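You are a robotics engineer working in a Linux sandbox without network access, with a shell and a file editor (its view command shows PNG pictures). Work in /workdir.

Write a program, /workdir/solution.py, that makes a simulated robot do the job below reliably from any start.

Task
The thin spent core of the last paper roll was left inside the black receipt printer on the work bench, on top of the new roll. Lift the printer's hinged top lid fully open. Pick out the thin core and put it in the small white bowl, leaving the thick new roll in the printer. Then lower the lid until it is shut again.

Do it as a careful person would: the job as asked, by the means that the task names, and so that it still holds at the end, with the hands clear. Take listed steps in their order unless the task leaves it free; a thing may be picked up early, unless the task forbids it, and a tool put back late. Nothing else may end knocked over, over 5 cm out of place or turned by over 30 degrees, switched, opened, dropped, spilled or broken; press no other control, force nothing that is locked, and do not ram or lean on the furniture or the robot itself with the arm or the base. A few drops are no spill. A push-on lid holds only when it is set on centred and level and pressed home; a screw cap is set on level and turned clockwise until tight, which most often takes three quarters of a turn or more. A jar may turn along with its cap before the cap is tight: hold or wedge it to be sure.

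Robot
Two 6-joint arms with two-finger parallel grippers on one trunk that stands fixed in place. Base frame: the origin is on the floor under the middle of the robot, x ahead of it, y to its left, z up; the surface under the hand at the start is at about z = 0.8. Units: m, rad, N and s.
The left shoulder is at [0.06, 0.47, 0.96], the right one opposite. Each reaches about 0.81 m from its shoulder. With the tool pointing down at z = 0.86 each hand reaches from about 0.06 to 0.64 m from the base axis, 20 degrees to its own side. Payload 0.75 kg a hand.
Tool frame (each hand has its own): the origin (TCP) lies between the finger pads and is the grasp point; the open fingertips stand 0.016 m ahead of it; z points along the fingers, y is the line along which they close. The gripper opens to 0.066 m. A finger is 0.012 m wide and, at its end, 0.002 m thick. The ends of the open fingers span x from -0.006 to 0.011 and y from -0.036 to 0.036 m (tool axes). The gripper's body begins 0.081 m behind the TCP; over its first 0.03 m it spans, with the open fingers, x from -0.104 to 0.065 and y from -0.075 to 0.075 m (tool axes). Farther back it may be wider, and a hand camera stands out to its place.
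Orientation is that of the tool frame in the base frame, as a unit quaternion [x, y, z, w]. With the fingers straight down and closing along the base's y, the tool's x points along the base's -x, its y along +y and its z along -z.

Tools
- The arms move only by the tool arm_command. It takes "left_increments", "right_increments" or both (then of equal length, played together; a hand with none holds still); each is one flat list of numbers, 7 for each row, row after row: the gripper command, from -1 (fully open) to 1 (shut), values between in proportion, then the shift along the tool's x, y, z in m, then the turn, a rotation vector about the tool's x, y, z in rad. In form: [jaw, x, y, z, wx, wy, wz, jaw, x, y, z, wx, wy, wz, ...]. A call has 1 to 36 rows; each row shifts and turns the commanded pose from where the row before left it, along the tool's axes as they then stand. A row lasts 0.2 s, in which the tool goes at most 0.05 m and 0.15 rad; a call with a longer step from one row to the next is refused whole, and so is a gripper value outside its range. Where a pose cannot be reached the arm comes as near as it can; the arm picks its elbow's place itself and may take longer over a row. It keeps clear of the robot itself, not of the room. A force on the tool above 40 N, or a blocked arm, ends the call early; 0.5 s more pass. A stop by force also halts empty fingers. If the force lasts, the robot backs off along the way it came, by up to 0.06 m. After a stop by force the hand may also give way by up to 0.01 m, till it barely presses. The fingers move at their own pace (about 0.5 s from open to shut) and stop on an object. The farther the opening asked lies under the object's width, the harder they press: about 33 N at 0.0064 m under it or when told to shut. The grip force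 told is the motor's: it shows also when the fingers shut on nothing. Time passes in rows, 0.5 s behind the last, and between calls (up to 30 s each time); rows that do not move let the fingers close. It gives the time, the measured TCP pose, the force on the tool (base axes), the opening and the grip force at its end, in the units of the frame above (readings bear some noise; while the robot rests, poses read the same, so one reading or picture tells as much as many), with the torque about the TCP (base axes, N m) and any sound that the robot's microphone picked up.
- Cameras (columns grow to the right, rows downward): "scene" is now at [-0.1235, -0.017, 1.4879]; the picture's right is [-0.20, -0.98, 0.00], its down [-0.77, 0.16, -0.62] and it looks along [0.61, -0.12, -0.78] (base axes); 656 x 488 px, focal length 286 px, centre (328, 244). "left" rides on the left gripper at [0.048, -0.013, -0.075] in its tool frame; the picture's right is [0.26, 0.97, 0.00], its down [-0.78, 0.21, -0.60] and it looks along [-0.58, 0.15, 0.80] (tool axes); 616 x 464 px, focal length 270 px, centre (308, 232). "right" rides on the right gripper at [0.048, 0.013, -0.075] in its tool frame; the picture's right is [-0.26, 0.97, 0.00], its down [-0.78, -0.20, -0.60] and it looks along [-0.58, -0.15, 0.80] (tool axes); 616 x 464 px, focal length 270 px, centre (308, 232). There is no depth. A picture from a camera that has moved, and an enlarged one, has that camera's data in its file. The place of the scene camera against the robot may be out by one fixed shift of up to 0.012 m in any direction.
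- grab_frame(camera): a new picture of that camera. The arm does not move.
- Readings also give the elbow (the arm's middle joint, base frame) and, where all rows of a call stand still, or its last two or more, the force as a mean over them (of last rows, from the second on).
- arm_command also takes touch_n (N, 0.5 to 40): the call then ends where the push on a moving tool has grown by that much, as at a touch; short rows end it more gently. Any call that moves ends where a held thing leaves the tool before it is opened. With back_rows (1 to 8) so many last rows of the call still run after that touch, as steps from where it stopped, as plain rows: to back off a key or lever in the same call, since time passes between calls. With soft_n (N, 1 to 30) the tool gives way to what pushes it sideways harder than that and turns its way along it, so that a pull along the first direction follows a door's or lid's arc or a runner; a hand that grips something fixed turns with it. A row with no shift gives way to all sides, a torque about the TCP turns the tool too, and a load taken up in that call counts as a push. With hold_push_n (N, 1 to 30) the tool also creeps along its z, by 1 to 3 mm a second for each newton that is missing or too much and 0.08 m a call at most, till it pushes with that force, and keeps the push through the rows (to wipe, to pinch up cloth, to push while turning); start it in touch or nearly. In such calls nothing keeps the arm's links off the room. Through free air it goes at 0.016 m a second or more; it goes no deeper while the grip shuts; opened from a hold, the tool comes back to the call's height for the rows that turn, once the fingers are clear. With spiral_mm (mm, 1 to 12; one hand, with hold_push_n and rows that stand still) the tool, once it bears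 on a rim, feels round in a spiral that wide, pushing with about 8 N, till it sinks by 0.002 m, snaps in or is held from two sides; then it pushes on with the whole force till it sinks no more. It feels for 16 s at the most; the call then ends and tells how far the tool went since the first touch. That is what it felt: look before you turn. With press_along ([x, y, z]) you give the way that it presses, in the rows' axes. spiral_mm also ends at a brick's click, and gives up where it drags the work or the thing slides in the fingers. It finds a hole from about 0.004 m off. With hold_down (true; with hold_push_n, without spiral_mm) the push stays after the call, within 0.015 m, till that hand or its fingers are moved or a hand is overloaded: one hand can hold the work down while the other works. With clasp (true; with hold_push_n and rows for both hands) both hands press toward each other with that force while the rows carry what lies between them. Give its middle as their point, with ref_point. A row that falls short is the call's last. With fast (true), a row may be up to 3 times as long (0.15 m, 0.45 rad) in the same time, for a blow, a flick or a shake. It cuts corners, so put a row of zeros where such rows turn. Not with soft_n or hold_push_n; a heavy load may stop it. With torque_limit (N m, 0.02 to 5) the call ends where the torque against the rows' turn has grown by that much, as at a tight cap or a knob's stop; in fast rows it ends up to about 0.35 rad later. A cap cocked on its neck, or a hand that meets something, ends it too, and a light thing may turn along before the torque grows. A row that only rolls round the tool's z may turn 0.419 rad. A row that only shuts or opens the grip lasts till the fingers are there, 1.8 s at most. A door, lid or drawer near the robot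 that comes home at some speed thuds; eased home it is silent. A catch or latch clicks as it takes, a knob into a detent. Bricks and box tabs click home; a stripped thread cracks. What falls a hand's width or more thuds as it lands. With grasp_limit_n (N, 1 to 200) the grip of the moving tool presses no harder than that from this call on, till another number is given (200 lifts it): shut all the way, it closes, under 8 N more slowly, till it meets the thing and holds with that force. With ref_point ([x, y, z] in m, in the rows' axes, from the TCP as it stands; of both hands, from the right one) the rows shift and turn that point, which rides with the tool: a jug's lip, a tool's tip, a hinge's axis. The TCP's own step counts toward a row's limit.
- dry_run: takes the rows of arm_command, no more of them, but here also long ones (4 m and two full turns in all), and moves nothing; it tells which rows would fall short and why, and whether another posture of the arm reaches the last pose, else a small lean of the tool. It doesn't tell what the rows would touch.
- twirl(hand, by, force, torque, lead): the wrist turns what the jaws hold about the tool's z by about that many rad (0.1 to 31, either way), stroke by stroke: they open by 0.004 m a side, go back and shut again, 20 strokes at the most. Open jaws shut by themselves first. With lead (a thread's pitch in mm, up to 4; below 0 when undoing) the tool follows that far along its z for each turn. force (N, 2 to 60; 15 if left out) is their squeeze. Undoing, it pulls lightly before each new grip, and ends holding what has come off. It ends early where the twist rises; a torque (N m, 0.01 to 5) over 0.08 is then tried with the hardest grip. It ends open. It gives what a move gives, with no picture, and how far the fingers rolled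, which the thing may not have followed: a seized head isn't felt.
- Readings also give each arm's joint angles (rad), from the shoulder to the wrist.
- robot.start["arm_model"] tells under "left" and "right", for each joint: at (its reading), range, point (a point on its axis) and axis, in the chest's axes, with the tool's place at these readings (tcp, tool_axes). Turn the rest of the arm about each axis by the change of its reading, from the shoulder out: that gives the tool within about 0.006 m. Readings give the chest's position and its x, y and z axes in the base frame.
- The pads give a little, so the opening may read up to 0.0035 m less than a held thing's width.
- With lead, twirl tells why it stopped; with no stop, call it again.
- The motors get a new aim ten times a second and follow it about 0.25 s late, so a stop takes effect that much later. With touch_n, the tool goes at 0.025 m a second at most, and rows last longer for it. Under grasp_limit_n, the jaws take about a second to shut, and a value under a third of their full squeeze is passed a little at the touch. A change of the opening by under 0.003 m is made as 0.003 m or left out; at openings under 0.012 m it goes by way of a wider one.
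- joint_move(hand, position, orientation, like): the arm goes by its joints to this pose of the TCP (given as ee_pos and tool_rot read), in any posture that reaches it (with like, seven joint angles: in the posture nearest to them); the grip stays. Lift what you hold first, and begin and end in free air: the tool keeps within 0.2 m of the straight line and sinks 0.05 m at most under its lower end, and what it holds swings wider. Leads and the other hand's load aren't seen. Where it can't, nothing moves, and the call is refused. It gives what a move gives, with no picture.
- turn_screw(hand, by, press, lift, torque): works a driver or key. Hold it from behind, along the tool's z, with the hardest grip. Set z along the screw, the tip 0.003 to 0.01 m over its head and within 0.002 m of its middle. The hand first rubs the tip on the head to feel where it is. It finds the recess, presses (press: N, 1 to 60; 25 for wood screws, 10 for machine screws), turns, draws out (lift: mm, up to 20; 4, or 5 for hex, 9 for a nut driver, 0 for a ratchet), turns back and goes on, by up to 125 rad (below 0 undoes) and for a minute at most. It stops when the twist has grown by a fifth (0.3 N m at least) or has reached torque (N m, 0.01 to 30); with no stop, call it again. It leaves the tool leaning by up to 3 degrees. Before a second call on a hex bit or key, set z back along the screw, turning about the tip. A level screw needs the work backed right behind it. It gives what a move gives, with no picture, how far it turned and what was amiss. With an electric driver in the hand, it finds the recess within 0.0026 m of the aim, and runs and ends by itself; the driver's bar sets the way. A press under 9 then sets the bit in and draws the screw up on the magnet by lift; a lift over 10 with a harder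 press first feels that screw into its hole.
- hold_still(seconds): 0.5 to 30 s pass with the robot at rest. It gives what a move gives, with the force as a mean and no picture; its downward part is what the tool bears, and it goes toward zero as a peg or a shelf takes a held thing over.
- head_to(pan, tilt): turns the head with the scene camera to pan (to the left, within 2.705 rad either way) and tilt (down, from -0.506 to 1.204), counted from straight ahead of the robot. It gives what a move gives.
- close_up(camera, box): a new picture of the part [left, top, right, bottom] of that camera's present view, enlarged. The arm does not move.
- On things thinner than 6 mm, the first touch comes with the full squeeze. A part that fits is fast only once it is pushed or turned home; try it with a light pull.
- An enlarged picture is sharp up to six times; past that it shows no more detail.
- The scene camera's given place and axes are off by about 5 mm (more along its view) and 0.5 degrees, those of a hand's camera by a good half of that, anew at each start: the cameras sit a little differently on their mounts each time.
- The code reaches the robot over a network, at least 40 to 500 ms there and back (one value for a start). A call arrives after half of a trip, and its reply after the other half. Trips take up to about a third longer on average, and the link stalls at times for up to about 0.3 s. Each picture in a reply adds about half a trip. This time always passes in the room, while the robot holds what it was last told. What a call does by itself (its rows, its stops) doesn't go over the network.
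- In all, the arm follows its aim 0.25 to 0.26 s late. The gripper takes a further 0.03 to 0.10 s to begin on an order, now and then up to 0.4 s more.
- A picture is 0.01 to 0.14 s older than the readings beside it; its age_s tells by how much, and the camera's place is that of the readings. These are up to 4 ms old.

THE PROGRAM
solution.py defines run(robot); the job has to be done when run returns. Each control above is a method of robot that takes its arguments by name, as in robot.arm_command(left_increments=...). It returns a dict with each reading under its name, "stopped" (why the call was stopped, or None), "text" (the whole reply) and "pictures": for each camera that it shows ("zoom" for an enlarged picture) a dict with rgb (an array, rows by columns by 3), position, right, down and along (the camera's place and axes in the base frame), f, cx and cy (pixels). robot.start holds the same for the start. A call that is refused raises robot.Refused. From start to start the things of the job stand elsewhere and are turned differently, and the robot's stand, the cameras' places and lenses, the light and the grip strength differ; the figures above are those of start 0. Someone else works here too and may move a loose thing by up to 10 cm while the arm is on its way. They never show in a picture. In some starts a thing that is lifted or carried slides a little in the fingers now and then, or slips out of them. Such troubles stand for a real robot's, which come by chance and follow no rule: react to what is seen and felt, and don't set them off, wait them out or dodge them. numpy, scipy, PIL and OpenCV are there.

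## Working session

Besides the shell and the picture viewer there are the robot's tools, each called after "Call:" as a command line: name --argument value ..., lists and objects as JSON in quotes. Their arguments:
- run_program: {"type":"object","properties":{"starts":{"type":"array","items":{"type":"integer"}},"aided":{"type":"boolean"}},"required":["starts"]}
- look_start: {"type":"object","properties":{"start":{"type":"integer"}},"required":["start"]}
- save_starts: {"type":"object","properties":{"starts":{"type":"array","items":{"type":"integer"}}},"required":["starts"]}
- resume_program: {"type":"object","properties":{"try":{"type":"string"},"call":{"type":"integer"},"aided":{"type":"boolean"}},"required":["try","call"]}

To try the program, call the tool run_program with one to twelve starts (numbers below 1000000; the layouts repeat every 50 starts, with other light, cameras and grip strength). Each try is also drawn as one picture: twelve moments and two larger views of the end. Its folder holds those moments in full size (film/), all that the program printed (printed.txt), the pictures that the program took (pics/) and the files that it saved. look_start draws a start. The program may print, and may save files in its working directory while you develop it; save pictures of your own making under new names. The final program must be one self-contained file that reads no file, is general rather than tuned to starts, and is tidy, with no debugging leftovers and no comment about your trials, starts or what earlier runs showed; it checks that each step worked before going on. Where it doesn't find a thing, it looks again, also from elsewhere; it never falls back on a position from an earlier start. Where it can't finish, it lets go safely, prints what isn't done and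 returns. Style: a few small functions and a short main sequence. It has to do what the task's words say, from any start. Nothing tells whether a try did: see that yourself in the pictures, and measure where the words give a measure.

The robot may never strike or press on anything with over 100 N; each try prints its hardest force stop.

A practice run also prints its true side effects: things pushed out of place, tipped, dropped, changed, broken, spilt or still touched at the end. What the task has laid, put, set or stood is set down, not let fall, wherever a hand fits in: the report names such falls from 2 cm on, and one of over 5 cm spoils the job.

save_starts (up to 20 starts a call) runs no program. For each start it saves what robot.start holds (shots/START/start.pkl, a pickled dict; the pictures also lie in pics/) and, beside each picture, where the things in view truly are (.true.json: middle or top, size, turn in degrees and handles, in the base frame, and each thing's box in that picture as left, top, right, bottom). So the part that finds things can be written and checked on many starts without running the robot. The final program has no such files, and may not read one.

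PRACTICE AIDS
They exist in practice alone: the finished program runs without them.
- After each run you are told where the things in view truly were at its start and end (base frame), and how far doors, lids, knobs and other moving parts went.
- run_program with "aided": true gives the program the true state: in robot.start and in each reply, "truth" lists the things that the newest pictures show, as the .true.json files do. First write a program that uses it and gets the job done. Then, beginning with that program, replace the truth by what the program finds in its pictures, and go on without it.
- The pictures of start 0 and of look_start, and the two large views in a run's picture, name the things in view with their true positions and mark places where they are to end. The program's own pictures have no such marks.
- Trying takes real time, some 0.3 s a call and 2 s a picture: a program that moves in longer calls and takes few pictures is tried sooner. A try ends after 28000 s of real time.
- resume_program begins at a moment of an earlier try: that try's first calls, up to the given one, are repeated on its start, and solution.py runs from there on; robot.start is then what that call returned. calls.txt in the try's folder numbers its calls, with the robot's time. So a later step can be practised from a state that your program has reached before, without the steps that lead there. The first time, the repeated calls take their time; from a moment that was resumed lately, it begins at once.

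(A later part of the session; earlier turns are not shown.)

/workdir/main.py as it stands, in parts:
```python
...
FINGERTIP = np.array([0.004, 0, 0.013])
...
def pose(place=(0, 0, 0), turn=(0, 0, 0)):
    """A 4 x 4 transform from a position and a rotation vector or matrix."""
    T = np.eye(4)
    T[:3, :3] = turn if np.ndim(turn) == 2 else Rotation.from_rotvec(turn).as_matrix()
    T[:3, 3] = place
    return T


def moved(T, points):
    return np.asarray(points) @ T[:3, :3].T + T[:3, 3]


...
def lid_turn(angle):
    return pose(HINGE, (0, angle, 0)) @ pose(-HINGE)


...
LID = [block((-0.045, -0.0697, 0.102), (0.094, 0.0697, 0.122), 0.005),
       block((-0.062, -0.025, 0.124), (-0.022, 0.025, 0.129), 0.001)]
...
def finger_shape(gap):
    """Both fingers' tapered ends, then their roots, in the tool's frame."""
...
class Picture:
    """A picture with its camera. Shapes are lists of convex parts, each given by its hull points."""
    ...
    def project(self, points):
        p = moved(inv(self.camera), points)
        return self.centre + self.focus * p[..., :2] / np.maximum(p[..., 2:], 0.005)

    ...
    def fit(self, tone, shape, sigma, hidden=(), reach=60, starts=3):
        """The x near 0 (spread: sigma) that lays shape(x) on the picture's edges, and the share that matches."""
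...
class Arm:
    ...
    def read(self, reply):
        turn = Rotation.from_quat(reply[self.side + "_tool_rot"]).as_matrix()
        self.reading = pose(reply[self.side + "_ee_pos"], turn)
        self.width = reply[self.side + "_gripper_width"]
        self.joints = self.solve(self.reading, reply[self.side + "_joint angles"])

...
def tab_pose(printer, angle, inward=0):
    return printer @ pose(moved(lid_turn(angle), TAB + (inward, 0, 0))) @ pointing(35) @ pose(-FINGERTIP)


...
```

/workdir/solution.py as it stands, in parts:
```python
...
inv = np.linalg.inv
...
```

Call:
run_program --starts '[40,47,37,43]' --aided true

```text
start 40: the program ran to its end; ended at 180 s after 139 calls; force stops 0; side effects: none; picture: runs/039_start40/film.png
truly, at the start (base frame, m): receipt printer paper lid middle [0.474, 0.1, 0.912], turned to -0.0 degrees (shut 0.0, open 95.0); spent roll core middle [0.4, 0.1, 0.94], turned -90.0 degrees; small bowl middle [0.368, -0.162, 0.821], turned -121.0 degrees; receipt printer middle [0.45, 0.1, 0.861], turned -90.0 degrees; ribbon bracelet middle [0.525, 0.34, 0.811], turned -90.0 degrees; care card middle [0.535, -0.072, 0.801], turned -90.0 degrees
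truly, at the end (base frame, m): receipt printer paper lid middle [0.472, 0.104, 0.912], turned to -0.0 degrees (shut 0.0, open 95.0); spent roll core middle [0.369, -0.161, 0.828], turned -92.0 degrees; small bowl middle [0.368, -0.162, 0.821], turned -122.0 degrees; ribbon bracelet middle [0.525, 0.34, 0.811], turned -90.0 degrees; corded bracelet middle [0.55, -0.39, 0.808], turned -90.0 degrees; sponge middle [0.55, 0.5, 0.816]; leather strap middle [0.515, -0.6, 0.802], turned -92.0 degrees; leather strap middle [0.57, -0.58, 0.802], turned -90.0 degrees; receipt printer middle [0.449, 0.104, 0.861], turned -90.0 degrees
truly, parts that move: receipt printer paper lid turns from 0 (shut) to 95 (open) degrees: -0 at the start, -0 to 95 on the way, -0 at the end; burnishing wheel turns from 0 (shut) to 360 (open) degrees: -0 at the start, -0 to -0 on the way, -0 at the end; press ram slides from 0 (shut) to 30 (open) mm: 0 at the start, 0 to 0 on the way, 0 at the end; brown fob rivet slides from 0 (shut) to 3 (open) mm: 0 at the start, 0 to 0 on the way, 0 at the end; brown fob key ring turns from -120 (shut) to 120 (open) degrees: -0.1 at the start, -0.1 to -0.1 on the way, -0.1 at the end; teal fob rivet slides from 0 (shut) to 3 (open) mm: 0 at the start, 0 to 0 on the way, 0 at the end; teal fob key ring turns from -120 (shut) to 120 (open) degrees: -0.1 at the start, -0.1 to -0.1 on the way, -0.1 at the end
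Done: the core is in the bowl and the lid is shut.

start 47: the program ran to its end; ended at 225 s after 138 calls; force stops 0; side effects: none; picture: runs/039_start47/film.png
truly, at the start (base frame, m): receipt printer paper lid middle [0.524, 0.1, 0.912], turned to -0.0 degrees (shut 0.0, open 95.0); spent roll core middle [0.45, 0.1, 0.94], turned -90.0 degrees; small bowl middle [0.319, -0.2, 0.821], turned 73.0 degrees; receipt printer middle [0.5, 0.1, 0.861], turned -90.0 degrees
truly, at the end (base frame, m): receipt printer paper lid middle [0.524, 0.099, 0.912], turned to -0.0 degrees (shut 0.0, open 95.0); spent roll core middle [0.318, -0.201, 0.828], turned -88.0 degrees; small bowl middle [0.319, -0.2, 0.821], turned 72.0 degrees; ribbon bracelet middle [0.575, 0.34, 0.811], turned -90.0 degrees; sponge middle [0.6, 0.5, 0.816]; corded bracelet middle [0.6, -0.39, 0.808], turned -90.0 degrees; leather strap middle [0.565, -0.6, 0.802], turned -92.0 degrees
truly, parts that move: receipt printer paper lid turns from 0 (shut) to 95 (open) degrees: -0 at the start, -0 to 95 on the way, -0 at the end; tag drawer slides from 0 (shut) to 320 (open) mm: 0 at the start, 0 to 0 on the way, 0 at the end; strap drawer slides from 0 (shut) to 320 (open) mm: 0 at the start, 0 to 0 on the way, 0 at the end; tool drawer slides from 0 (shut) to 320 (open) mm: 0 at the start, 0 to 0 on the way, 0 at the end; burnishing wheel turns from 0 (shut) to 360 (open) degrees: -0 at the start, -0 to -0 on the way, -0 at the end; burnisher switch turns from 0 (shut) to 60 (open) degrees: 0 at the start, 0 to 0 on the way, 0 at the end; press ram slides from 0 (shut) to 30 (open) mm: 0 at the start, 0 to 0 on the way, 0 at the end; brown fob rivet slides from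 0 (shut) to 3 (open) mm: 0 at the start, 0 to 0 on the way, 0 at the end
Trying again: the lid's tab is not in the left hand
Done: the core is in the bowl and the lid is shut.

start 37: the program ran to its end; ended at 211 s after 169 calls; force stops 0; side effects: none; picture: runs/039_start37/film.png
truly, at the start (base frame, m): receipt printer paper lid middle [0.524, 0.2, 0.912], turned to -0.0 degrees (shut 0.0, open 95.0); spent roll core middle [0.45, 0.2, 0.94], turned -90.0 degrees; small bowl middle [0.379, 0.008, 0.821], turned -69.0 degrees; receipt printer middle [0.5, 0.2, 0.861], turned -90.0 degrees; leather strap middle [0.565, -0.5, 0.802], turned -92.0 degrees
truly, at the end (base frame, m): receipt printer paper lid middle [0.524, 0.201, 0.912], turned to -0.0 degrees (shut 0.0, open 95.0); spent roll core middle [0.38, 0.009, 0.828], turned 89.0 degrees; small bowl middle [0.379, 0.008, 0.821], turned -69.0 degrees; receipt printer middle [0.5, 0.201, 0.861], turned -91.0 degrees; ribbon bracelet middle [0.575, 0.44, 0.811], turned -90.0 degrees; leather strap middle [0.565, -0.5, 0.802], turned -92.0 degrees; sponge middle [0.6, 0.6, 0.816]
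truly, parts that move: receipt printer paper lid turns from 0 (shut) to 95 (open) degrees: -0 at the start, -0 to 95 on the way, -0 at the end; tag drawer slides from 0 (shut) to 320 (open) mm: 0 at the start, 0 to 0 on the way, 0 at the end; teal fob key ring turns from -120 (shut) to 120 (open) degrees: -0.1 at the start, -0.1 to -0.1 on the way, -0.1 at the end; strap drawer slides from 0 (shut) to 320 (open) mm: 0 at the start, 0 to 0 on the way, 0 at the end; brown fob key ring turns from -120 (shut) to 120 (open) degrees: -0.1 at the start, -0.1 to -0.1 on the way, -0.1 at the end; brown fob rivet slides from 0 (shut) to 3 (open) mm: 0 at the start, 0 to 0 on the way, 0 at the end; teal fob rivet slides from 0 (shut) to 3 (open) mm: 0 at the start, 0 to 0 on the way, 0 at the end; press ram slides from 0 (shut) to 30 (open) mm: 0 at the start, 0 to 0 on the way, 0 at the end
Trying again: the lid's tab is not in the left hand
Done: the core is in the bowl and the lid is shut.

start 43: the program ran to its end; ended at 180 s after 136 calls; force stops 0; side effects: none; picture: runs/039_start43/film.png
truly, at the start (base frame, m): receipt printer paper lid middle [0.474, 0.15, 0.912], turned to -0.0 degrees (shut 0.0, open 95.0); spent roll core middle [0.4, 0.15, 0.94], turned -90.0 degrees; small bowl middle [0.258, -0.052, 0.821], turned 86.0 degrees; receipt printer middle [0.45, 0.15, 0.861], turned -90.0 degrees; leather strap middle [0.515, -0.55, 0.802], turned -92.0 degrees; receipt printer cord middle [0.59, 0.126, 0.836]; corded bracelet middle [0.55, -0.34, 0.808], turned -90.0 degrees
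truly, at the end (base frame, m): receipt printer paper lid middle [0.473, 0.153, 0.912], turned to -0.0 degrees (shut 0.0, open 95.0); spent roll core middle [0.259, -0.053, 0.828], turned -92.0 degrees; small bowl middle [0.258, -0.052, 0.821], turned 86.0 degrees; ribbon bracelet middle [0.525, 0.39, 0.811], turned -90.0 degrees; leather strap middle [0.515, -0.55, 0.802], turned -92.0 degrees; sponge middle [0.55, 0.55, 0.816]; corded bracelet middle [0.55, -0.34, 0.808], turned -90.0 degrees; receipt printer middle [0.449, 0.153, 0.861], turned -90.0 degrees; leather strap middle [0.57, -0.53, 0.802], turned -90.0 degrees; box lid middle [0.642, 0.36, 0.832], turned -86.0 degrees
truly, parts that move: receipt printer paper lid turns from 0 (shut) to 95 (open) degrees: -0 at the start, -0 to 95 on the way, -0 at the end; press ram slides from 0 (shut) to 30 (open) mm: 0 at the start, 0 to 0 on the way, 0 at the end; brown fob rivet slides from 0 (shut) to 3 (open) mm: 0 at the start, 0 to 0 on the way, 0 at the end; brown fob key ring turns from -120 (shut) to 120 (open) degrees: -0.1 at the start, -0.1 to -0.1 on the way, -0.1 at the end; teal fob rivet slides from 0 (shut) to 3 (open) mm: 0 at the start, 0 to 0 on the way, 0 at the end; teal fob key ring turns from -120 (shut) to 120 (open) degrees: -0.1 at the start, -0.1 to -0.1 on the way, -0.1 at the end
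Done: the core is in the bowl and the lid is shut.
```

```bash
cd /workdir && for d in runs/039_*; do echo == $d; grep -E "^SW|TROUB|STOPP|TEXT" $d/dev.txt | sed 's/  */ /g'; done; cat > sw.py <<'E'
import glob,sys
from PIL import Image, ImageDraw
ds=sorted(glob.glob(f'runs/{sys.argv[1]}_*'))
W=Image.new('RGB',(260*5,240*len(ds)))
for j,d in enumerate(ds):
    for i,f in enumerate(sorted(glob.glob(d+'/sw*.png'))[-5:]):
        im=Image.open(f).convert('RGB'); ImageDraw.Draw(im).text((5,5),f[9:],fill=(255,0,0)); W.paste(im,(i*260,j*240))
W.save('v/a.png')
E
python3 sw.py 039
```

```text
== runs/039_start37
SW 1 pinch lid -0.0 printer ([0.5, 0.2, 0.861], -90.0) err [0.6 0.9 4.3] w 0.0654
SW 2 swing lid 20.5 printer ([0.5, 0.2, 0.861], -90.0) err [-0.4 -0.4 -0.7] w 0.0498
SW 3 swing lid 46.1 printer ([0.5, 0.2, 0.861], -90.0) err [0.4 0.4 3.2] w 0.0498
SW 4 swing lid 70.7 printer ([0.5, 0.2, 0.861], -90.0) err [0.5 0.9 5.9] w 0.0502
SW 5 swing lid 95.0 printer ([0.5, 0.201, 0.861], -91.0) err [0.3 0.7 8.9] w 0.0498
SW 6 swing lid 93.2 printer ([0.5, 0.201, 0.861], -91.0) err [1.4 0.3 8.3] w 0.0494
SW 7 pinch lid 93.2 printer ([0.5, 0.201, 0.861], -91.0) err [ 0.8 -0.4 1.6] w 0.0654
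SW 8 swing lid 70.6 printer ([0.5, 0.201, 0.861], -91.0) err [ 1.3 -2.6 4.4] w 0.0479
SW 9 swing lid 46.0 printer ([0.5, 0.201, 0.861], -91.0) err [-1. -3.2 3.2] w 0.0479
STOPPED stopped in row 11 (left hand): the held thing left the tool; the commanded pose is now the measured one
 TEXT heard: click
SW 10 swing lid -0.0 printer ([0.5, 0.201, 0.861], -91.0) err [-0. -2.2 3.3] w 0.0
TROUBLE the lid's tab is not in the left hand
== runs/039_start40
SW 1 pinch lid -0.0 printer ([0.45, 0.1, 0.861], -90.0) err [-0.2 -0.6 5.6] w 0.066
SW 2 swing lid 18.3 printer ([0.45, 0.1, 0.861], -90.0) err [-3.6 -0.4 -6.3] w 0.0498
SW 3 swing lid 45.9 printer ([0.45, 0.1, 0.861], -90.0) err [-1.1 0.8 1.5] w 0.0499
SW 4 swing lid 70.6 printer ([0.45, 0.1, 0.861], -90.0) err [-1.2 1.5 3.9] w 0.0499
SW 5 swing lid 95.0 printer ([0.451, 0.101, 0.861], -91.0) err [-0.7 1.3 6.6] w 0.0496
SW 6 swing lid 94.5 printer ([0.451, 0.101, 0.861], -91.0) err [3.9 0.7 5.3] w 0.0496
SW 7 pinch lid 94.5 printer ([0.451, 0.101, 0.861], -91.0) err [-0.2 1.1 0.3] w 0.0655
SW 8 swing lid 71.3 printer ([0.451, 0.101, 0.861], -91.0) err [ 0.9 -0.2 1.7] w 0.0498
SW 9 swing lid 45.5 printer ([0.451, 0.101, 0.861], -91.0) err [ 0.1 -0.6 -1. ] w 0.0496
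SW 10 swing lid 22.1 printer ([0.45, 0.103, 0.861], -90.0) err [ 2.2 -0. 0.5] w 0.0496
 TEXT heard: click
SW 11 swing lid -0.0 printer ([0.449, 0.104, 0.861], -90.0) err [1.6 0.2 5. ] w 0.0496
== runs/039_start43
SW 1 pinch lid -0.0 printer ([0.45, 0.15, 0.861], -90.0) err [ 2.1 -0.3 5.9] w 0.066
SW 2 swing lid 19.9 printer ([0.45, 0.15, 0.861], -90.0) err [-1.9 -0.6 -4.6] w 0.0499
SW 3 swing lid 46.3 printer ([0.45, 0.15, 0.861], -90.0) err [-1.7 -0.5 -0.8] w 0.0499
SW 4 swing lid 71.7 printer ([0.45, 0.15, 0.861], -90.0) err [-1.3 -0.9 0.3] w 0.0497
SW 5 swing lid 95.0 printer ([0.451, 0.151, 0.862], -91.0) err [-2.6 -2.4 1.9] w 0.0496
SW 6 swing lid 94.4 printer ([0.451, 0.151, 0.861], -91.0) err [-0.1 -2. 0.7] w 0.0496
SW 7 pinch lid 94.3 printer ([0.451, 0.151, 0.861], -91.0) err [0.5 0.4 2.5] w 0.0656
SW 8 swing lid 72.3 printer ([0.451, 0.151, 0.861], -91.0) err [4.4 0.7 3.7] w 0.0498
SW 9 swing lid 46.5 printer ([0.451, 0.151, 0.861], -91.0) err [3.8 0.7 2.5] w 0.0495
SW 10 swing lid 23.1 printer ([0.45, 0.153, 0.861], -90.0) err [5.6 1.4 4.2] w 0.0497
 TEXT heard: click
SW 11 swing lid -0.0 printer ([0.449, 0.153, 0.861], -90.0) err [6.4 0.8 9.9] w 0.0498
== runs/039_start47
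SW 1 pinch lid -0.0 printer ([0.5, 0.1, 0.861], -90.0) err [ 2.3 -0.9 6.3] w 0.0659
SW 2 swing lid 18.8 printer ([0.5, 0.1, 0.861], -90.0) err [-2.6 -1.3 -7.8] w 0.0496
SW 3 swing lid 46.8 printer ([0.5, 0.1, 0.861], -90.0) err [-0.9 -2.6 -2.1] w 0.0498
SW 4 swing lid 72.0 printer ([0.5, 0.1, 0.861], -90.0) err [-1.6 -4.5 -2. ] w 0.0498
SW 5 swing lid 95.0 printer ([0.501, 0.1, 0.862], -90.0) err [-3.3 -6. -0.6] w 0.0493
SW 6 swing lid 95.0 printer ([0.5, 0.1, 0.861], -90.0) err [-0.3 -5. -1.9] w 0.0496
SW 7 pinch lid 95.0 printer ([0.5, 0.1, 0.861], -90.0) err [ 2.5 -0.4 -3.9] w 0.0655
SW 8 swing lid 71.0 printer ([0.5, 0.1, 0.861], -90.0) err [ 4.3 2.6 -0.3] w 0.0496
SW 9 swing lid 45.2 printer ([0.5, 0.1, 0.861], -90.0) err [ 4.8 3.8 -1. ] w 0.0496
STOPPED stopped in row 10 (left hand): the held thing left the tool; the commanded pose is now the measured one
 TEXT heard: click
SW 10 swing lid -0.0 printer ([0.5, 0.099, 0.861], -90.0) err [ 4.9 4.7 -1.2] w 0.0
TROUBLE the lid's tab is not in the left hand
```

View /workdir/v/a.png

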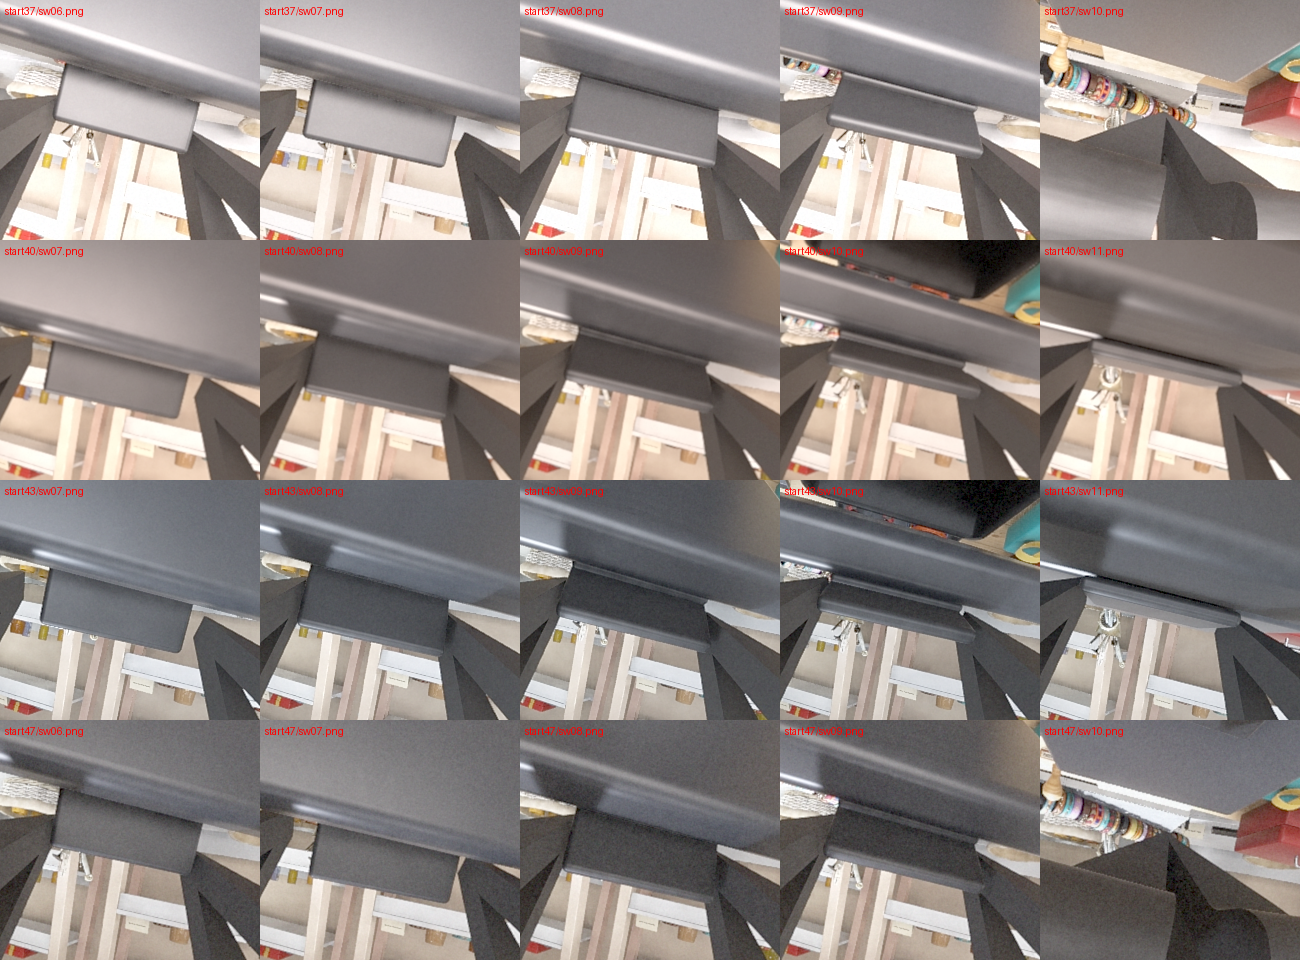

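```bash
cd /workdir && tail -26 runs/039_start47/calls.txt | awk '{printf "%s:%s:%s ", $1,$2,substr($4,1,5)}'; cat > probe2.py <<'E'
import numpy as np, cv2
from scipy.spatial.transform import Rotation as R
def run(robot):
    s = robot.start
    rot = R.from_quat(s['left_tool_rot'])
    def P(a):
        return R.from_rotvec([0, np.radians(a), 0]).apply([-0.048 - 0.095, 0, 0.1265 - 0.102])
    a, out = 47.0, []
    for k in range(10):
        r = robot.grab_frame(camera='left')
        c = r['pictures']['left']['rgb'][60:300, 190:450]
        sc = robot.grab_frame(camera='scene')
        p = sc['pictures']['scene']; v = np.array(r['left_ee_pos']) - p['position']
        u = np.array([v @ p['right'], v @ p['down']]) / (v @ p['along']) * p['f'] + [p['cx'], p['cy']]
        z = robot.close_up(camera='scene', box=[int(u[0]-26), int(u[1]-24), int(u[0]+26), int(u[1]+24)])['pictures']['zoom']['rgb']
        lid = [t['now'] for t in sc['truth'] if 'paper lid' in t['name']]
        print(a, lid, r['left_gripper_width'], r['left_finger_force'], r['left_ee_pos'], r['left_force'])
        out.append(np.vstack([c, cv2.resize(z, (260, 240), interpolation=cv2.INTER_AREA)]))
        d = rot.inv().apply(P(a - 4) - P(a)); a -= 4
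        q = robot.arm_command(left_increments=[1, *map(float, d), 0, 0, 0, 1, 0, 0, 0, 0, 0, 0])
        if q['stopped']: print(q['stopped'])
    im = np.vstack([np.hstack(out[:5]), np.hstack(out[5:])])
    cv2.imwrite('steps.png', (255*(im[:, :, ::-1]/255.)**.55).astype(np.uint8))
E
cp probe2.py solution.py
```

```text
113:183.4:grab_ 114:187.7:arm_c 115:189.7:arm_c 116:190.1:grab_ 117:190.8:grab_ 118:193.4:arm_c 119:194.5:arm_c 120:197.8:arm_c 121:198.2:grab_ 122:198.8:grab_ 123:200.1:arm_c 124:203.4:arm_c 125:203.9:grab_ 126:204.5:grab_ 127:205.9:arm_c 128:210.2:arm_c 129:210.7:grab_ 130:211.3:grab_ 131:212.7:arm_c 132:213.8:arm_c 133:215.5:arm_c 134:218.3:arm_c 135:221.7:arm_c 136:222.2:grab_ 137:223.1:grab_ 138:224.1:close 
```

Call:
resume_program --try "039_start47" --call 127 --aided true

```text
start 47: the program crashed; ended at 207 s after 2 calls; force stops 0; side effects: printer lid is still touched; picture: runs/040_start47/film.png
truly, at the start (base frame, m): receipt printer paper lid middle [0.524, 0.1, 0.912], turned to -0.0 degrees (shut 0.0, open 95.0); spent roll core middle [0.45, 0.1, 0.94], turned -90.0 degrees; small bowl middle [0.319, -0.2, 0.821], turned 73.0 degrees; receipt printer middle [0.5, 0.1, 0.861], turned -90.0 degrees
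truly, at the end (base frame, m): receipt printer paper lid middle [0.552, 0.1, 0.96], turned to 45.0 degrees (shut 0.0, open 95.0); spent roll core middle [0.318, -0.201, 0.828], turned -88.0 degrees; small bowl middle [0.319, -0.2, 0.821], turned 72.0 degrees; till roll middle [0.516, 0.103, 0.846], turned -90.0 degrees; receipt printer middle [0.5, 0.1, 0.861], turned -90.0 degrees; receipt printer plug middle [0.698, 0.1, 0.821], turned -90.0 degrees; care card middle [0.585, -0.072, 0.801], turned -90.0 degrees; ribbon bracelet middle [0.575, 0.34, 0.811], turned -90.0 degrees; box lid middle [0.692, 0.31, 0.832], turned -86.0 degrees; gift box middle [0.692, 0.31, 0.816], turned -86.0 degrees; velvet tray middle [0.8, 0.12, 0.811], turned -90.0 degrees; ink pad middle [0.74, -0.1, 0.808], turned -90.0 degrees; leather key fob middle [0.6, -0.209, 0.803], turned -90.0 degrees; tag drawer middle [0.457, 0.255, 0.669], slid to 0.0 (shut 0.0, open 0.32); leather key fob middle [0.665, -0.209, 0.803], turned -90.0 degrees; corded bracelet middle [0.6, -0.39, 0.808], turned -90.0 degrees
truly, parts that move: receipt printer paper lid turns from 0 (shut) to 95 (open) degrees: -0 at the start, -0 to 95 on the way, 45 at the end; tag drawer slides from 0 (shut) to 320 (open) mm: 0 at the start, 0 to 0 on the way, 0 at the end; strap drawer slides from 0 (shut) to 320 (open) mm: 0 at the start, 0 to 0 on the way, 0 at the end; tool drawer slides from 0 (shut) to 320 (open) mm: 0 at the start, 0 to 0 on the way, 0 at the end; burnishing wheel turns from 0 (shut) to 360 (open) degrees: -0 at the start, -0 to -0 on the way, -0 at the end; burnisher switch turns from 0 (shut) to 60 (open) degrees: 0 at the start, 0 to 0 on the way, 0 at the end; press ram slides from 0 (shut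) to 30 (open) mm: 0 at the start, 0 to 0 on the way, 0 at the end
Traceback (most recent call last):
  File "solution.py", line 13, in run
    p = sc['pictures']['scene']; v = np.array(r['left_ee_pos']) - p['position']
                                              ~^^^^^^^^^^^^^^^
KeyError: 'left_ee_pos'
```

View /workdir/runs/040_start47/steps.png

```text
The path /workdir/runs/040_start47/steps.png does not exist. Please provide a valid path.
```

```bash
cd /workdir && sed -i "s/a, out = 47.0, \[\]/a, out, q = 47.0, [], s/; s/r\['left_/q['left_/g" probe2.py && cp probe2.py solution.py
```

```text
(no output)
```

Call:
resume_program --try "039_start47" --call 127 --aided true

```text
start 47: the program ran to its end; ended at 240 s after 40 calls; force stops 0; side effects: none; picture: runs/041_start47/film.png
truly, at the start (base frame, m): receipt printer paper lid middle [0.524, 0.1, 0.912], turned to -0.0 degrees (shut 0.0, open 95.0); spent roll core middle [0.45, 0.1, 0.94], turned -90.0 degrees; small bowl middle [0.319, -0.2, 0.821], turned 73.0 degrees; receipt printer middle [0.5, 0.1, 0.861], turned -90.0 degrees
truly, at the end (base frame, m): receipt printer paper lid middle [0.524, 0.098, 0.912], turned to -0.0 degrees (shut 0.0, open 95.0); spent roll core middle [0.318, -0.201, 0.828], turned -88.0 degrees; small bowl middle [0.319, -0.2, 0.821], turned 72.0 degrees; receipt printer middle [0.5, 0.098, 0.861], turned -90.0 degrees; care card middle [0.585, -0.072, 0.801], turned -90.0 degrees; receipt printer plug middle [0.698, 0.1, 0.821], turned -88.0 degrees; ribbon bracelet middle [0.575, 0.34, 0.811], turned -90.0 degrees; tag drawer middle [0.457, 0.255, 0.669], slid to 0.0 (shut 0.0, open 0.32); box lid middle [0.692, 0.31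, 0.832], turned -86.0 degrees; ink pad middle [0.74, -0.1, 0.808], turned -90.0 degrees; braided bracelet middle [0.8, 0.075, 0.813], turned -90.0 degrees; velvet tray middle [0.8, 0.12, 0.811], turned -90.0 degrees; leather key fob middle [0.6, -0.209, 0.803], turned -90.0 degrees; leather key fob middle [0.665, -0.209, 0.803], turned -90.0 degrees; corded bracelet middle [0.6, -0.39, 0.808], turned -90.0 degrees; leather strap middle [0.565, -0.6, 0.802], turned -92.0 degrees
truly, parts that move: receipt printer paper lid turns from 0 (shut) to 95 (open) degrees: -0 at the start, -0 to 45.1 on the way, -0 at the end; tag drawer slides from 0 (shut) to 320 (open) mm: 0 at the start, 0 to 0 on the way, 0 at the end
47.0 [45.0] 0.0496 19.0 [0.5198, 0.1116, 1.0245] [11.7, -11.3, 0.8]
43.0 [40.9] 0.0496 18.6 [0.5119, 0.1118, 1.0186] [13.1, -14.0, 2.4]
39.0 [36.3] 0.0489 19.5 [0.5039, 0.1118, 1.0116] [9.9, -10.0, 0.6]
35.0 [32.1] 0.0489 19.8 [0.4971, 0.1122, 1.005] [13.2, -14.6, 0.8]
31.0 [27.7] 0.0487 18.7 [0.4907, 0.1123, 0.9975] [12.7, -12.7, -0.1]
stopped in row 2 (left hand): the held thing left the tool; the commanded pose is now the measured one
27.0 [-0.0] 0.0088 3.5 [0.4851, 0.1184, 0.9897] [-0.3, 1.4, 1.9]
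23.0 [-0.0] 0.0 25.6 [0.4789, 0.1155, 0.9828] [5.8, -8.0, 2.7]
19.0 [-0.0] 0.0 26.2 [0.4738, 0.116, 0.9753] [6.0, -7.3, 3.0]
15.0 [-0.0] 0.0 25.6 [0.4693, 0.1165, 0.968] [4.1, -5.6, 4.0]
11.0 [-0.0] 0.0 25.4 [0.4657, 0.1162, 0.9632] [2.8, -2.3, 5.6]
```

View /workdir/runs/041_start47/steps.png

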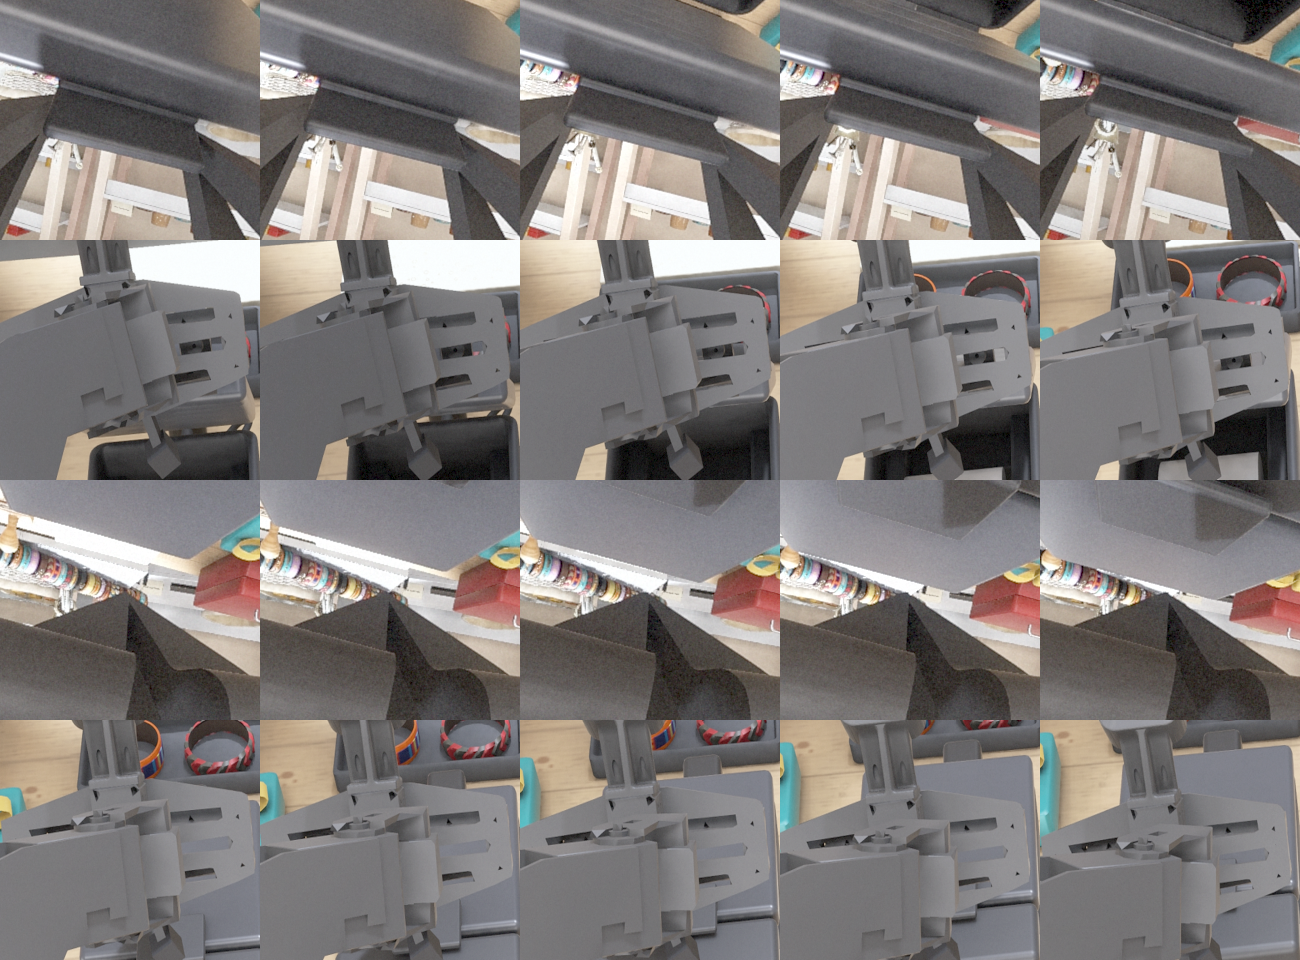

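```bash
cd /workdir && cat > t_tab.py <<'E'
import sys, glob, json, pickle, re
from main import *
from PIL import Image
np.set_printoptions(precision=1, suppress=True)
def load(f):
    j = json.load(open(f[:-3] + 'json')); j['rgb'] = np.array(Image.open(f).convert('RGB')); return j
tiles = []
for d in sys.argv[1:]:
    log = open(d + '/dev.txt').read()
    fits = [pickle.load(open(f, 'rb')) for f in sorted(glob.glob(d + '/fit*.pkl'))]
    cams = [f['camera'] for f in fits if f['who'].startswith('sight') and f['tone'] == 'black']
    mount = cams[-1]
    sws = re.findall(r'SW (\d+) (\w+) lid (\S+) .* w (\S+)', log)
    pics = sorted(glob.glob(d + '/pics/*left.png'))
    crops = {f: (255*(load(f)['rgb'][60:300, 190:450]/255.)**.55).astype(np.uint8) for f in pics}
    print(d)
    for n, who, a, w in sws:
        c = np.array(Image.open(f'{d}/sw{int(n):02d}.png').convert('RGB'))
        f = min(crops, key=lambda f: np.abs(crops[f].astype(int) - c).mean())
        if float(w) < 0.03 or float(a) < 15: continue
        p = Picture(load(f)); p.camera = mount
        a = np.radians(float(a)); T = inv(tab_pose(np.eye(4), a)) @ lid_turn(a)
        def lid(x): return pose(x[:3]) @ pose(FINGERTIP, x[3:]) @ pose(-FINGERTIP) @ T
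        x, q = p.fit('any', lambda x: [moved(lid(x), s) for s in LID], [.004]*3 + [.02]*3, finger_shape(float(w)), 40, 10)
        L = lid(x)
        tips = moved(inv(L), [(xx, s*float(w)/2, .016) for xx in (.0085, -.001) for s in (1, -1)])
        print(n, who, round(np.degrees(a)), w, 'q %.2f' % q, 'tip low/up corner in lid frame (x from tab end, z from tab mid):', ((tips[:, [0, 2]] - (-.062, .1265))*1000).ravel(), 'rot', np.degrees(x[3:]))
        if int(n) in (7, 8, 9):
            im = (255*(load(f)['rgb'][:, :, ::-1]/255.)**.55).astype(np.uint8).copy()
            for s in [moved(L, s) for s in LID] + finger_shape(float(w))[:2]:
                cv2.polylines(im, [cv2.convexHull(np.int32(p.project(s).clip(-8000, 8000)*16))], True, (0, 255, 0), 1, cv2.LINE_AA, 4)
            tiles.append(im[30:270, 120:540])
cv2.imwrite('v/a.png', np.vstack([np.hstack(tiles[i:i+3]) for i in range(0, len(tiles) - 2, 3)]))
E
python3 t_tab.py runs/039_*
```

```text
runs/039_start37
2 swing 20 0.0498 q 0.74 tip low/up corner in lid frame (x from tab end, z from tab mid): [ 2.5 -3.4  2.  -2.9  5.   5.8  4.5  6.3] rot [-0.7 -1.   0.4]
3 swing 46 0.0498 q 0.87 tip low/up corner in lid frame (x from tab end, z from tab mid): [ 4.5 -3.6  4.2 -2.8  2.8  5.8  2.6  6.6] rot [-0.2 -1.3  1. ]
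4 swing 71 0.0502 q 0.91 tip low/up corner in lid frame (x from tab end, z from tab mid): [ 7.1 -3.1  5.7 -1.7  1.6  4.7  0.2  6. ] rot [-0.4 -0.3  2.1]
5 swing 95 0.0498 q 0.90 tip low/up corner in lid frame (x from tab end, z from tab mid): [ 9.4 -0.6  7.8 -1.1  1.3  4.3 -0.3  3.8] rot [-1.5 -0.9  1.3]
6 swing 93 0.0494 q 0.90 tip low/up corner in lid frame (x from tab end, z from tab mid): [ 9.3 -0.7  8.  -1.3  1.3  4.4 -0.   3.8] rot [-1.4 -0.4  0.9]
7 pinch 93 0.0654 q 0.93 tip low/up corner in lid frame (x from tab end, z from tab mid): [14.8  3.9 14.9  4.3  6.8  9.   6.9  9.4] rot [ 0.3 -0.8  0.1]
8 swing 71 0.0479 q 0.91 tip low/up corner in lid frame (x from tab end, z from tab mid): [16.1  3.8 16.4  4.2 10.5 11.5 10.8 11.9] rot [0.6 0.3 0.2]
9 swing 46 0.0479 q 0.89 tip low/up corner in lid frame (x from tab end, z from tab mid): [15.9  1.9 16.1  1.8 14.1 11.3 14.3 11.1] rot [ 0.2  0.2 -0.2]
runs/039_start40
2 swing 18 0.0498 q 0.79 tip low/up corner in lid frame (x from tab end, z from tab mid): [ 6.4 -1.8  5.7 -2.2  9.2  7.3  8.5  6.9] rot [-0.7 -0.4 -0.6]
3 swing 46 0.0499 q 0.82 tip low/up corner in lid frame (x from tab end, z from tab mid): [ 9.2 -0.5  8.7  0.2  7.6  8.8  7.1  9.6] rot [-0.4 -1.3  1. ]
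4 swing 71 0.0499 q 0.88 tip low/up corner in lid frame (x from tab end, z from tab mid): [ 9.9  2.1  8.8  2.7  4.4  9.9  3.3 10.5] rot [-0.6 -0.7  1.3]
5 swing 95 0.0496 q 0.89 tip low/up corner in lid frame (x from tab end, z from tab mid): [ 9.7  6.   8.6  6.   1.5 10.8  0.4 10.9] rot [-0.6 -0.5  1.1]
6 swing 94 0.0496 q 0.89 tip low/up corner in lid frame (x from tab end, z from tab mid): [ 9.7  5.8  8.7  5.5  1.6 10.7  0.6 10.4] rot [-0.9 -0.4  0.8]
7 pinch 94 0.0655 q 0.87 tip low/up corner in lid frame (x from tab end, z from tab mid): [17.4  3.9 17.8  3.7  9.1  8.5  9.6  8.3] rot [ 0.1  1.1 -0.4]
8 swing 71 0.0498 q 0.86 tip low/up corner in lid frame (x from tab end, z from tab mid): [19.   2.4 19.   1.8 13.3 10.  13.3  9.4] rot [-0.4  0.6 -0.6]
9 swing 46 0.0496 q 0.86 tip low/up corner in lid frame (x from tab end, z from tab mid): [19.  -0.  19.2  0.9 17.1  9.3 17.3 10.2] rot [0.5 1.1 1. ]
10 swing 22 0.0496 q 0.89 tip low/up corner in lid frame (x from tab end, z from tab mid): [16.6 -1.5 16.8 -1.  18.3  7.8 18.5  8.3] rot [0.1 2.  0.5]
runs/039_start43
2 swing 20 0.0499 q 0.81 tip low/up corner in lid frame (x from tab end, z from tab mid): [ 7.3 -2.1  7.1 -1.6  9.8  7.1  9.6  7.6] rot [-0.4 -0.3  0.5]
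3 swing 46 0.0499 q 0.85 tip low/up corner in lid frame (x from tab end, z from tab mid): [ 9.8  0.5  9.   1.7  7.9  9.8  7.  11. ] rot [-0.7  0.5  1.6]
4 swing 72 0.0497 q 0.89 tip low/up corner in lid frame (x from tab end, z from tab mid): [ 9.6  4.2  8.5  5.2  3.8 11.7  2.7 12.8] rot [-0.2  0.8  1.7]
5 swing 95 0.0496 q 0.88 tip low/up corner in lid frame (x from tab end, z from tab mid): [ 8.4  6.6  7.4  6.9  0.1 11.3 -0.9 11.5] rot [-0.3  0.9  1.2]
6 swing 94 0.0496 q 0.89 tip low/up corner in lid frame (x from tab end, z from tab mid): [ 8.4  6.5  7.4  6.7  0.1 11.2 -0.8 11.4] rot [-0.3  0.8  1. ]
7 pinch 94 0.0656 q 0.86 tip low/up corner in lid frame (x from tab end, z from tab mid): [15.2  4.1 15.1  4.7  6.9  8.7  6.8  9.3] rot [0.4 1.6 0.4]
8 swing 72 0.0498 q 0.89 tip low/up corner in lid frame (x from tab end, z from tab mid): [17.4  2.1 17.1  2.  11.5  9.5 11.2  9.4] rot [-0.4  1.1  0.2]
9 swing 46 0.0495 q 0.86 tip low/up corner in lid frame (x from tab end, z from tab mid): [17.9 -0.6 17.9  1.3 15.8  8.6 15.9 10.5] rot [0.5 1.  2.1]
10 swing 23 0.0497 q 0.87 tip low/up corner in lid frame (x from tab end, z from tab mid): [16.4 -3.7 15.9 -3.8 18.1  5.7 17.6  5.5] rot [-0.5  1.5 -0.3]
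runs/039_start47
2 swing 19 0.0496 q 0.81 tip low/up corner in lid frame (x from tab end, z from tab mid): [ 8.6 -2.   8.2 -3.  11.5  7.1 11.1  6.1] rot [-0.1 -1.2 -1.2]
3 swing 47 0.0498 q 0.87 tip low/up corner in lid frame (x from tab end, z from tab mid): [10.8  0.4 11.1 -0.3  8.9  9.7  9.2  9. ] rot [ 0.2 -0.1 -0.9]
4 swing 72 0.0498 q 0.89 tip low/up corner in lid frame (x from tab end, z from tab mid): [10.8  3.4 11.7  2.9  5.2 11.   6.1 10.5] rot [ 0.5 -0.3 -1.1]
5 swing 95 0.0493 q 0.91 tip low/up corner in lid frame (x from tab end, z from tab mid): [ 9.9  5.5 10.6  5.6  1.6 10.1  2.4 10.3] rot [ 0.6  0.7 -0.7]
6 swing 95 0.0496 q 0.91 tip low/up corner in lid frame (x from tab end, z from tab mid): [ 9.9  5.4 10.6  5.6  1.6 10.1  2.3 10.3] rot [ 0.6  0.4 -0.5]
7 pinch 95 0.0655 q 0.89 tip low/up corner in lid frame (x from tab end, z from tab mid): [19.7  5.9 20.8  7.5 11.4 10.6 12.5 12.1] rot [ 1.7  0.7 -0.2]
8 swing 71 0.0496 q 0.88 tip low/up corner in lid frame (x from tab end, z from tab mid): [22.7  4.9 22.3  5.7 17.1 12.6 16.7 13.4] rot [0.2 0.  1.1]
9 swing 45 0.0496 q 0.85 tip low/up corner in lid frame (x from tab end, z from tab mid): [23.5  2.  23.8  3.8 21.8 11.4 22.1 13.2] rot [0.8 0.2 2. ]
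```

View /workdir/v/a.png

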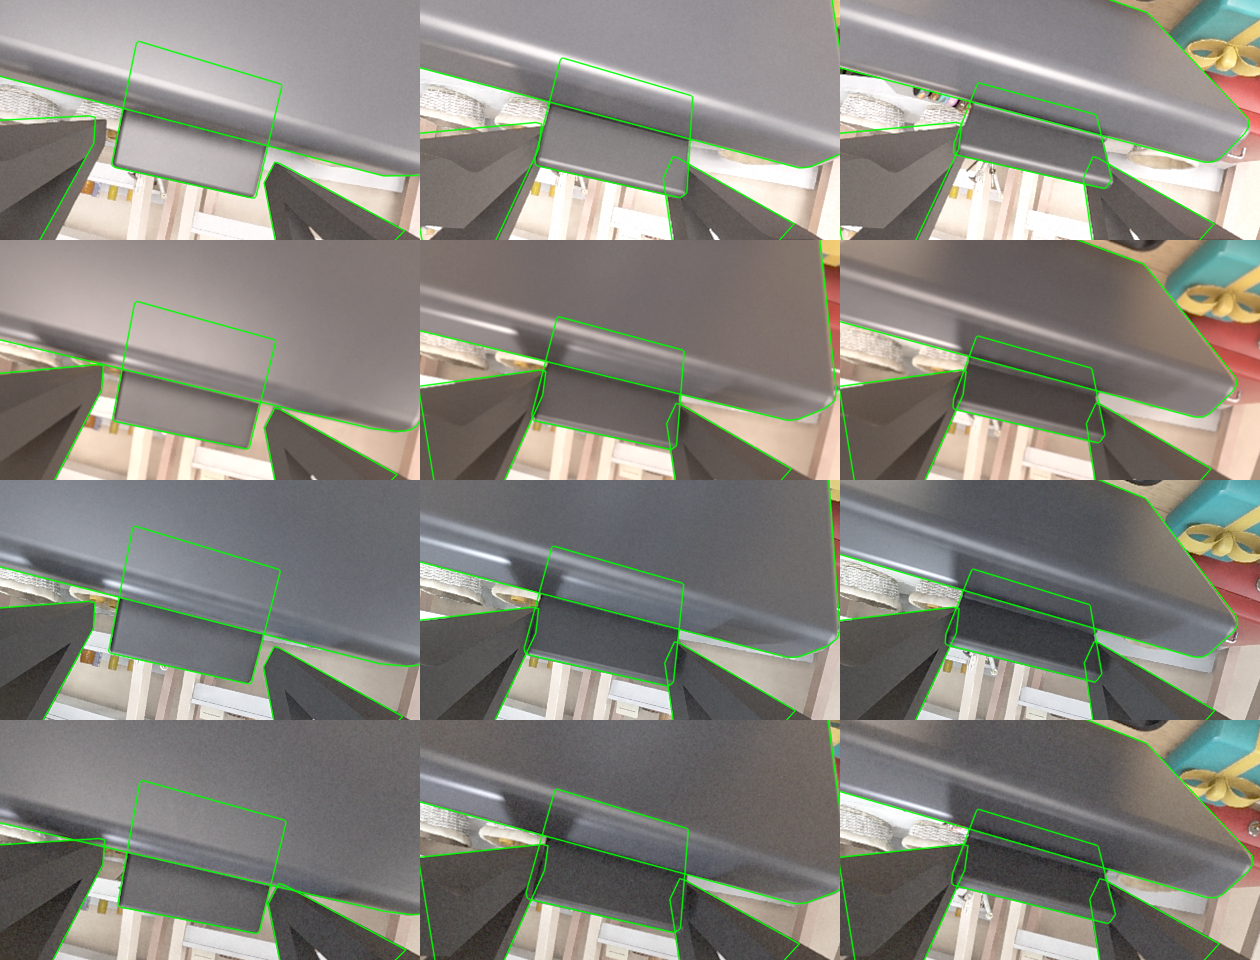

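```bash
cd /workdir && cat mk.sh && wc -l main.py main_v8.py && diff main.py main_v8.py; ls; ls runs | tail -20
```

```text
cd /workdir
if [ -z "$1" ]; then cp main.py solution.py; else cat main.py "$@" > solution.py; fi
python3 -m py_compile solution.py
  722 main.py
  721 main_v8.py
 1443 total
597,598c597,598
< def tab_pose(printer, angle, inward=0):
<     return printer @ pose(moved(lid_turn(angle), TAB + (inward, 0, 0))) @ pointing(35) @ pose(-FINGERTIP)
---
> def tab_pose(printer, angle):
>     return printer @ pose(moved(lid_turn(angle), TAB)) @ pointing(35) @ pose(-FINGERTIP)
610c610
<     arm.follow([pose(-0.003 * UP) @ target], step=0.004, free=False)
---
>     arm.follow([pose(-0.003 * (1 - raised) * UP) @ target], step=0.004, free=False)
616d615
<     Going down, the hand bears toward the hinge, so that it does not pull off the tab's end.
618,619c617,618
<     beyond, inward = (0.06, 0) if end > start else (-0.015, 0.006)
<     for part in np.array_split(np.linspace(start, end + beyond, 40), 4):
---
>     opening = end > start
>     for part in np.array_split(np.linspace(start, end + (0.06 if opening else -0.015), 40), 4):
621,622c620,621
<         arm.follow([tab_pose(printer, a, inward) for a in part], step=0.012, free=False)
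<     if end > start:
---
>         arm.follow([tab_pose(printer, a) for a in part], step=0.012, free=False)
>     if opening:
__pycache__
an1.py
an2.py
an3.py
an4.py
an5.py
cal_bowl.py
dev.py
e1.py
fault.py
fits.sh
gm.py
kin.py
last.sh
lg.sh
lib.py
lidlog.sh
lidonly.py
main.py
main_v1.py
main_v2.py
main_v3.py
main_v4.py
main_v5_inside.py
main_v6.py
main_v7.py
main_v8.py
mk.sh
mont.py
pics
probe.py
probe2.py
runs
shots
sm.sh
solution.py
stage.py
start0
sw.py
t_59.py
t_9.py
t_bar.py
t_cap.py
t_grasp.py
t_held.py
t_held2.py
t_held3.py
t_held4.py
t_held5.py
t_ho.py
t_in.py
t_share.py
t_solve.py
t_solve2.py
t_tab.py
t_tight.py
truth.py
util.py
v
vis.py
w.py
watch.py
watch2.py
watch3.py
034_start40
034_start41
034_start42
034_start43
034_start44
034_start45
034_start46
034_start47
034_start48
034_start49
035_start40
036_start40
037_start40
038_start40
039_start37
039_start40
039_start43
039_start47
040_start47
041_start47
```

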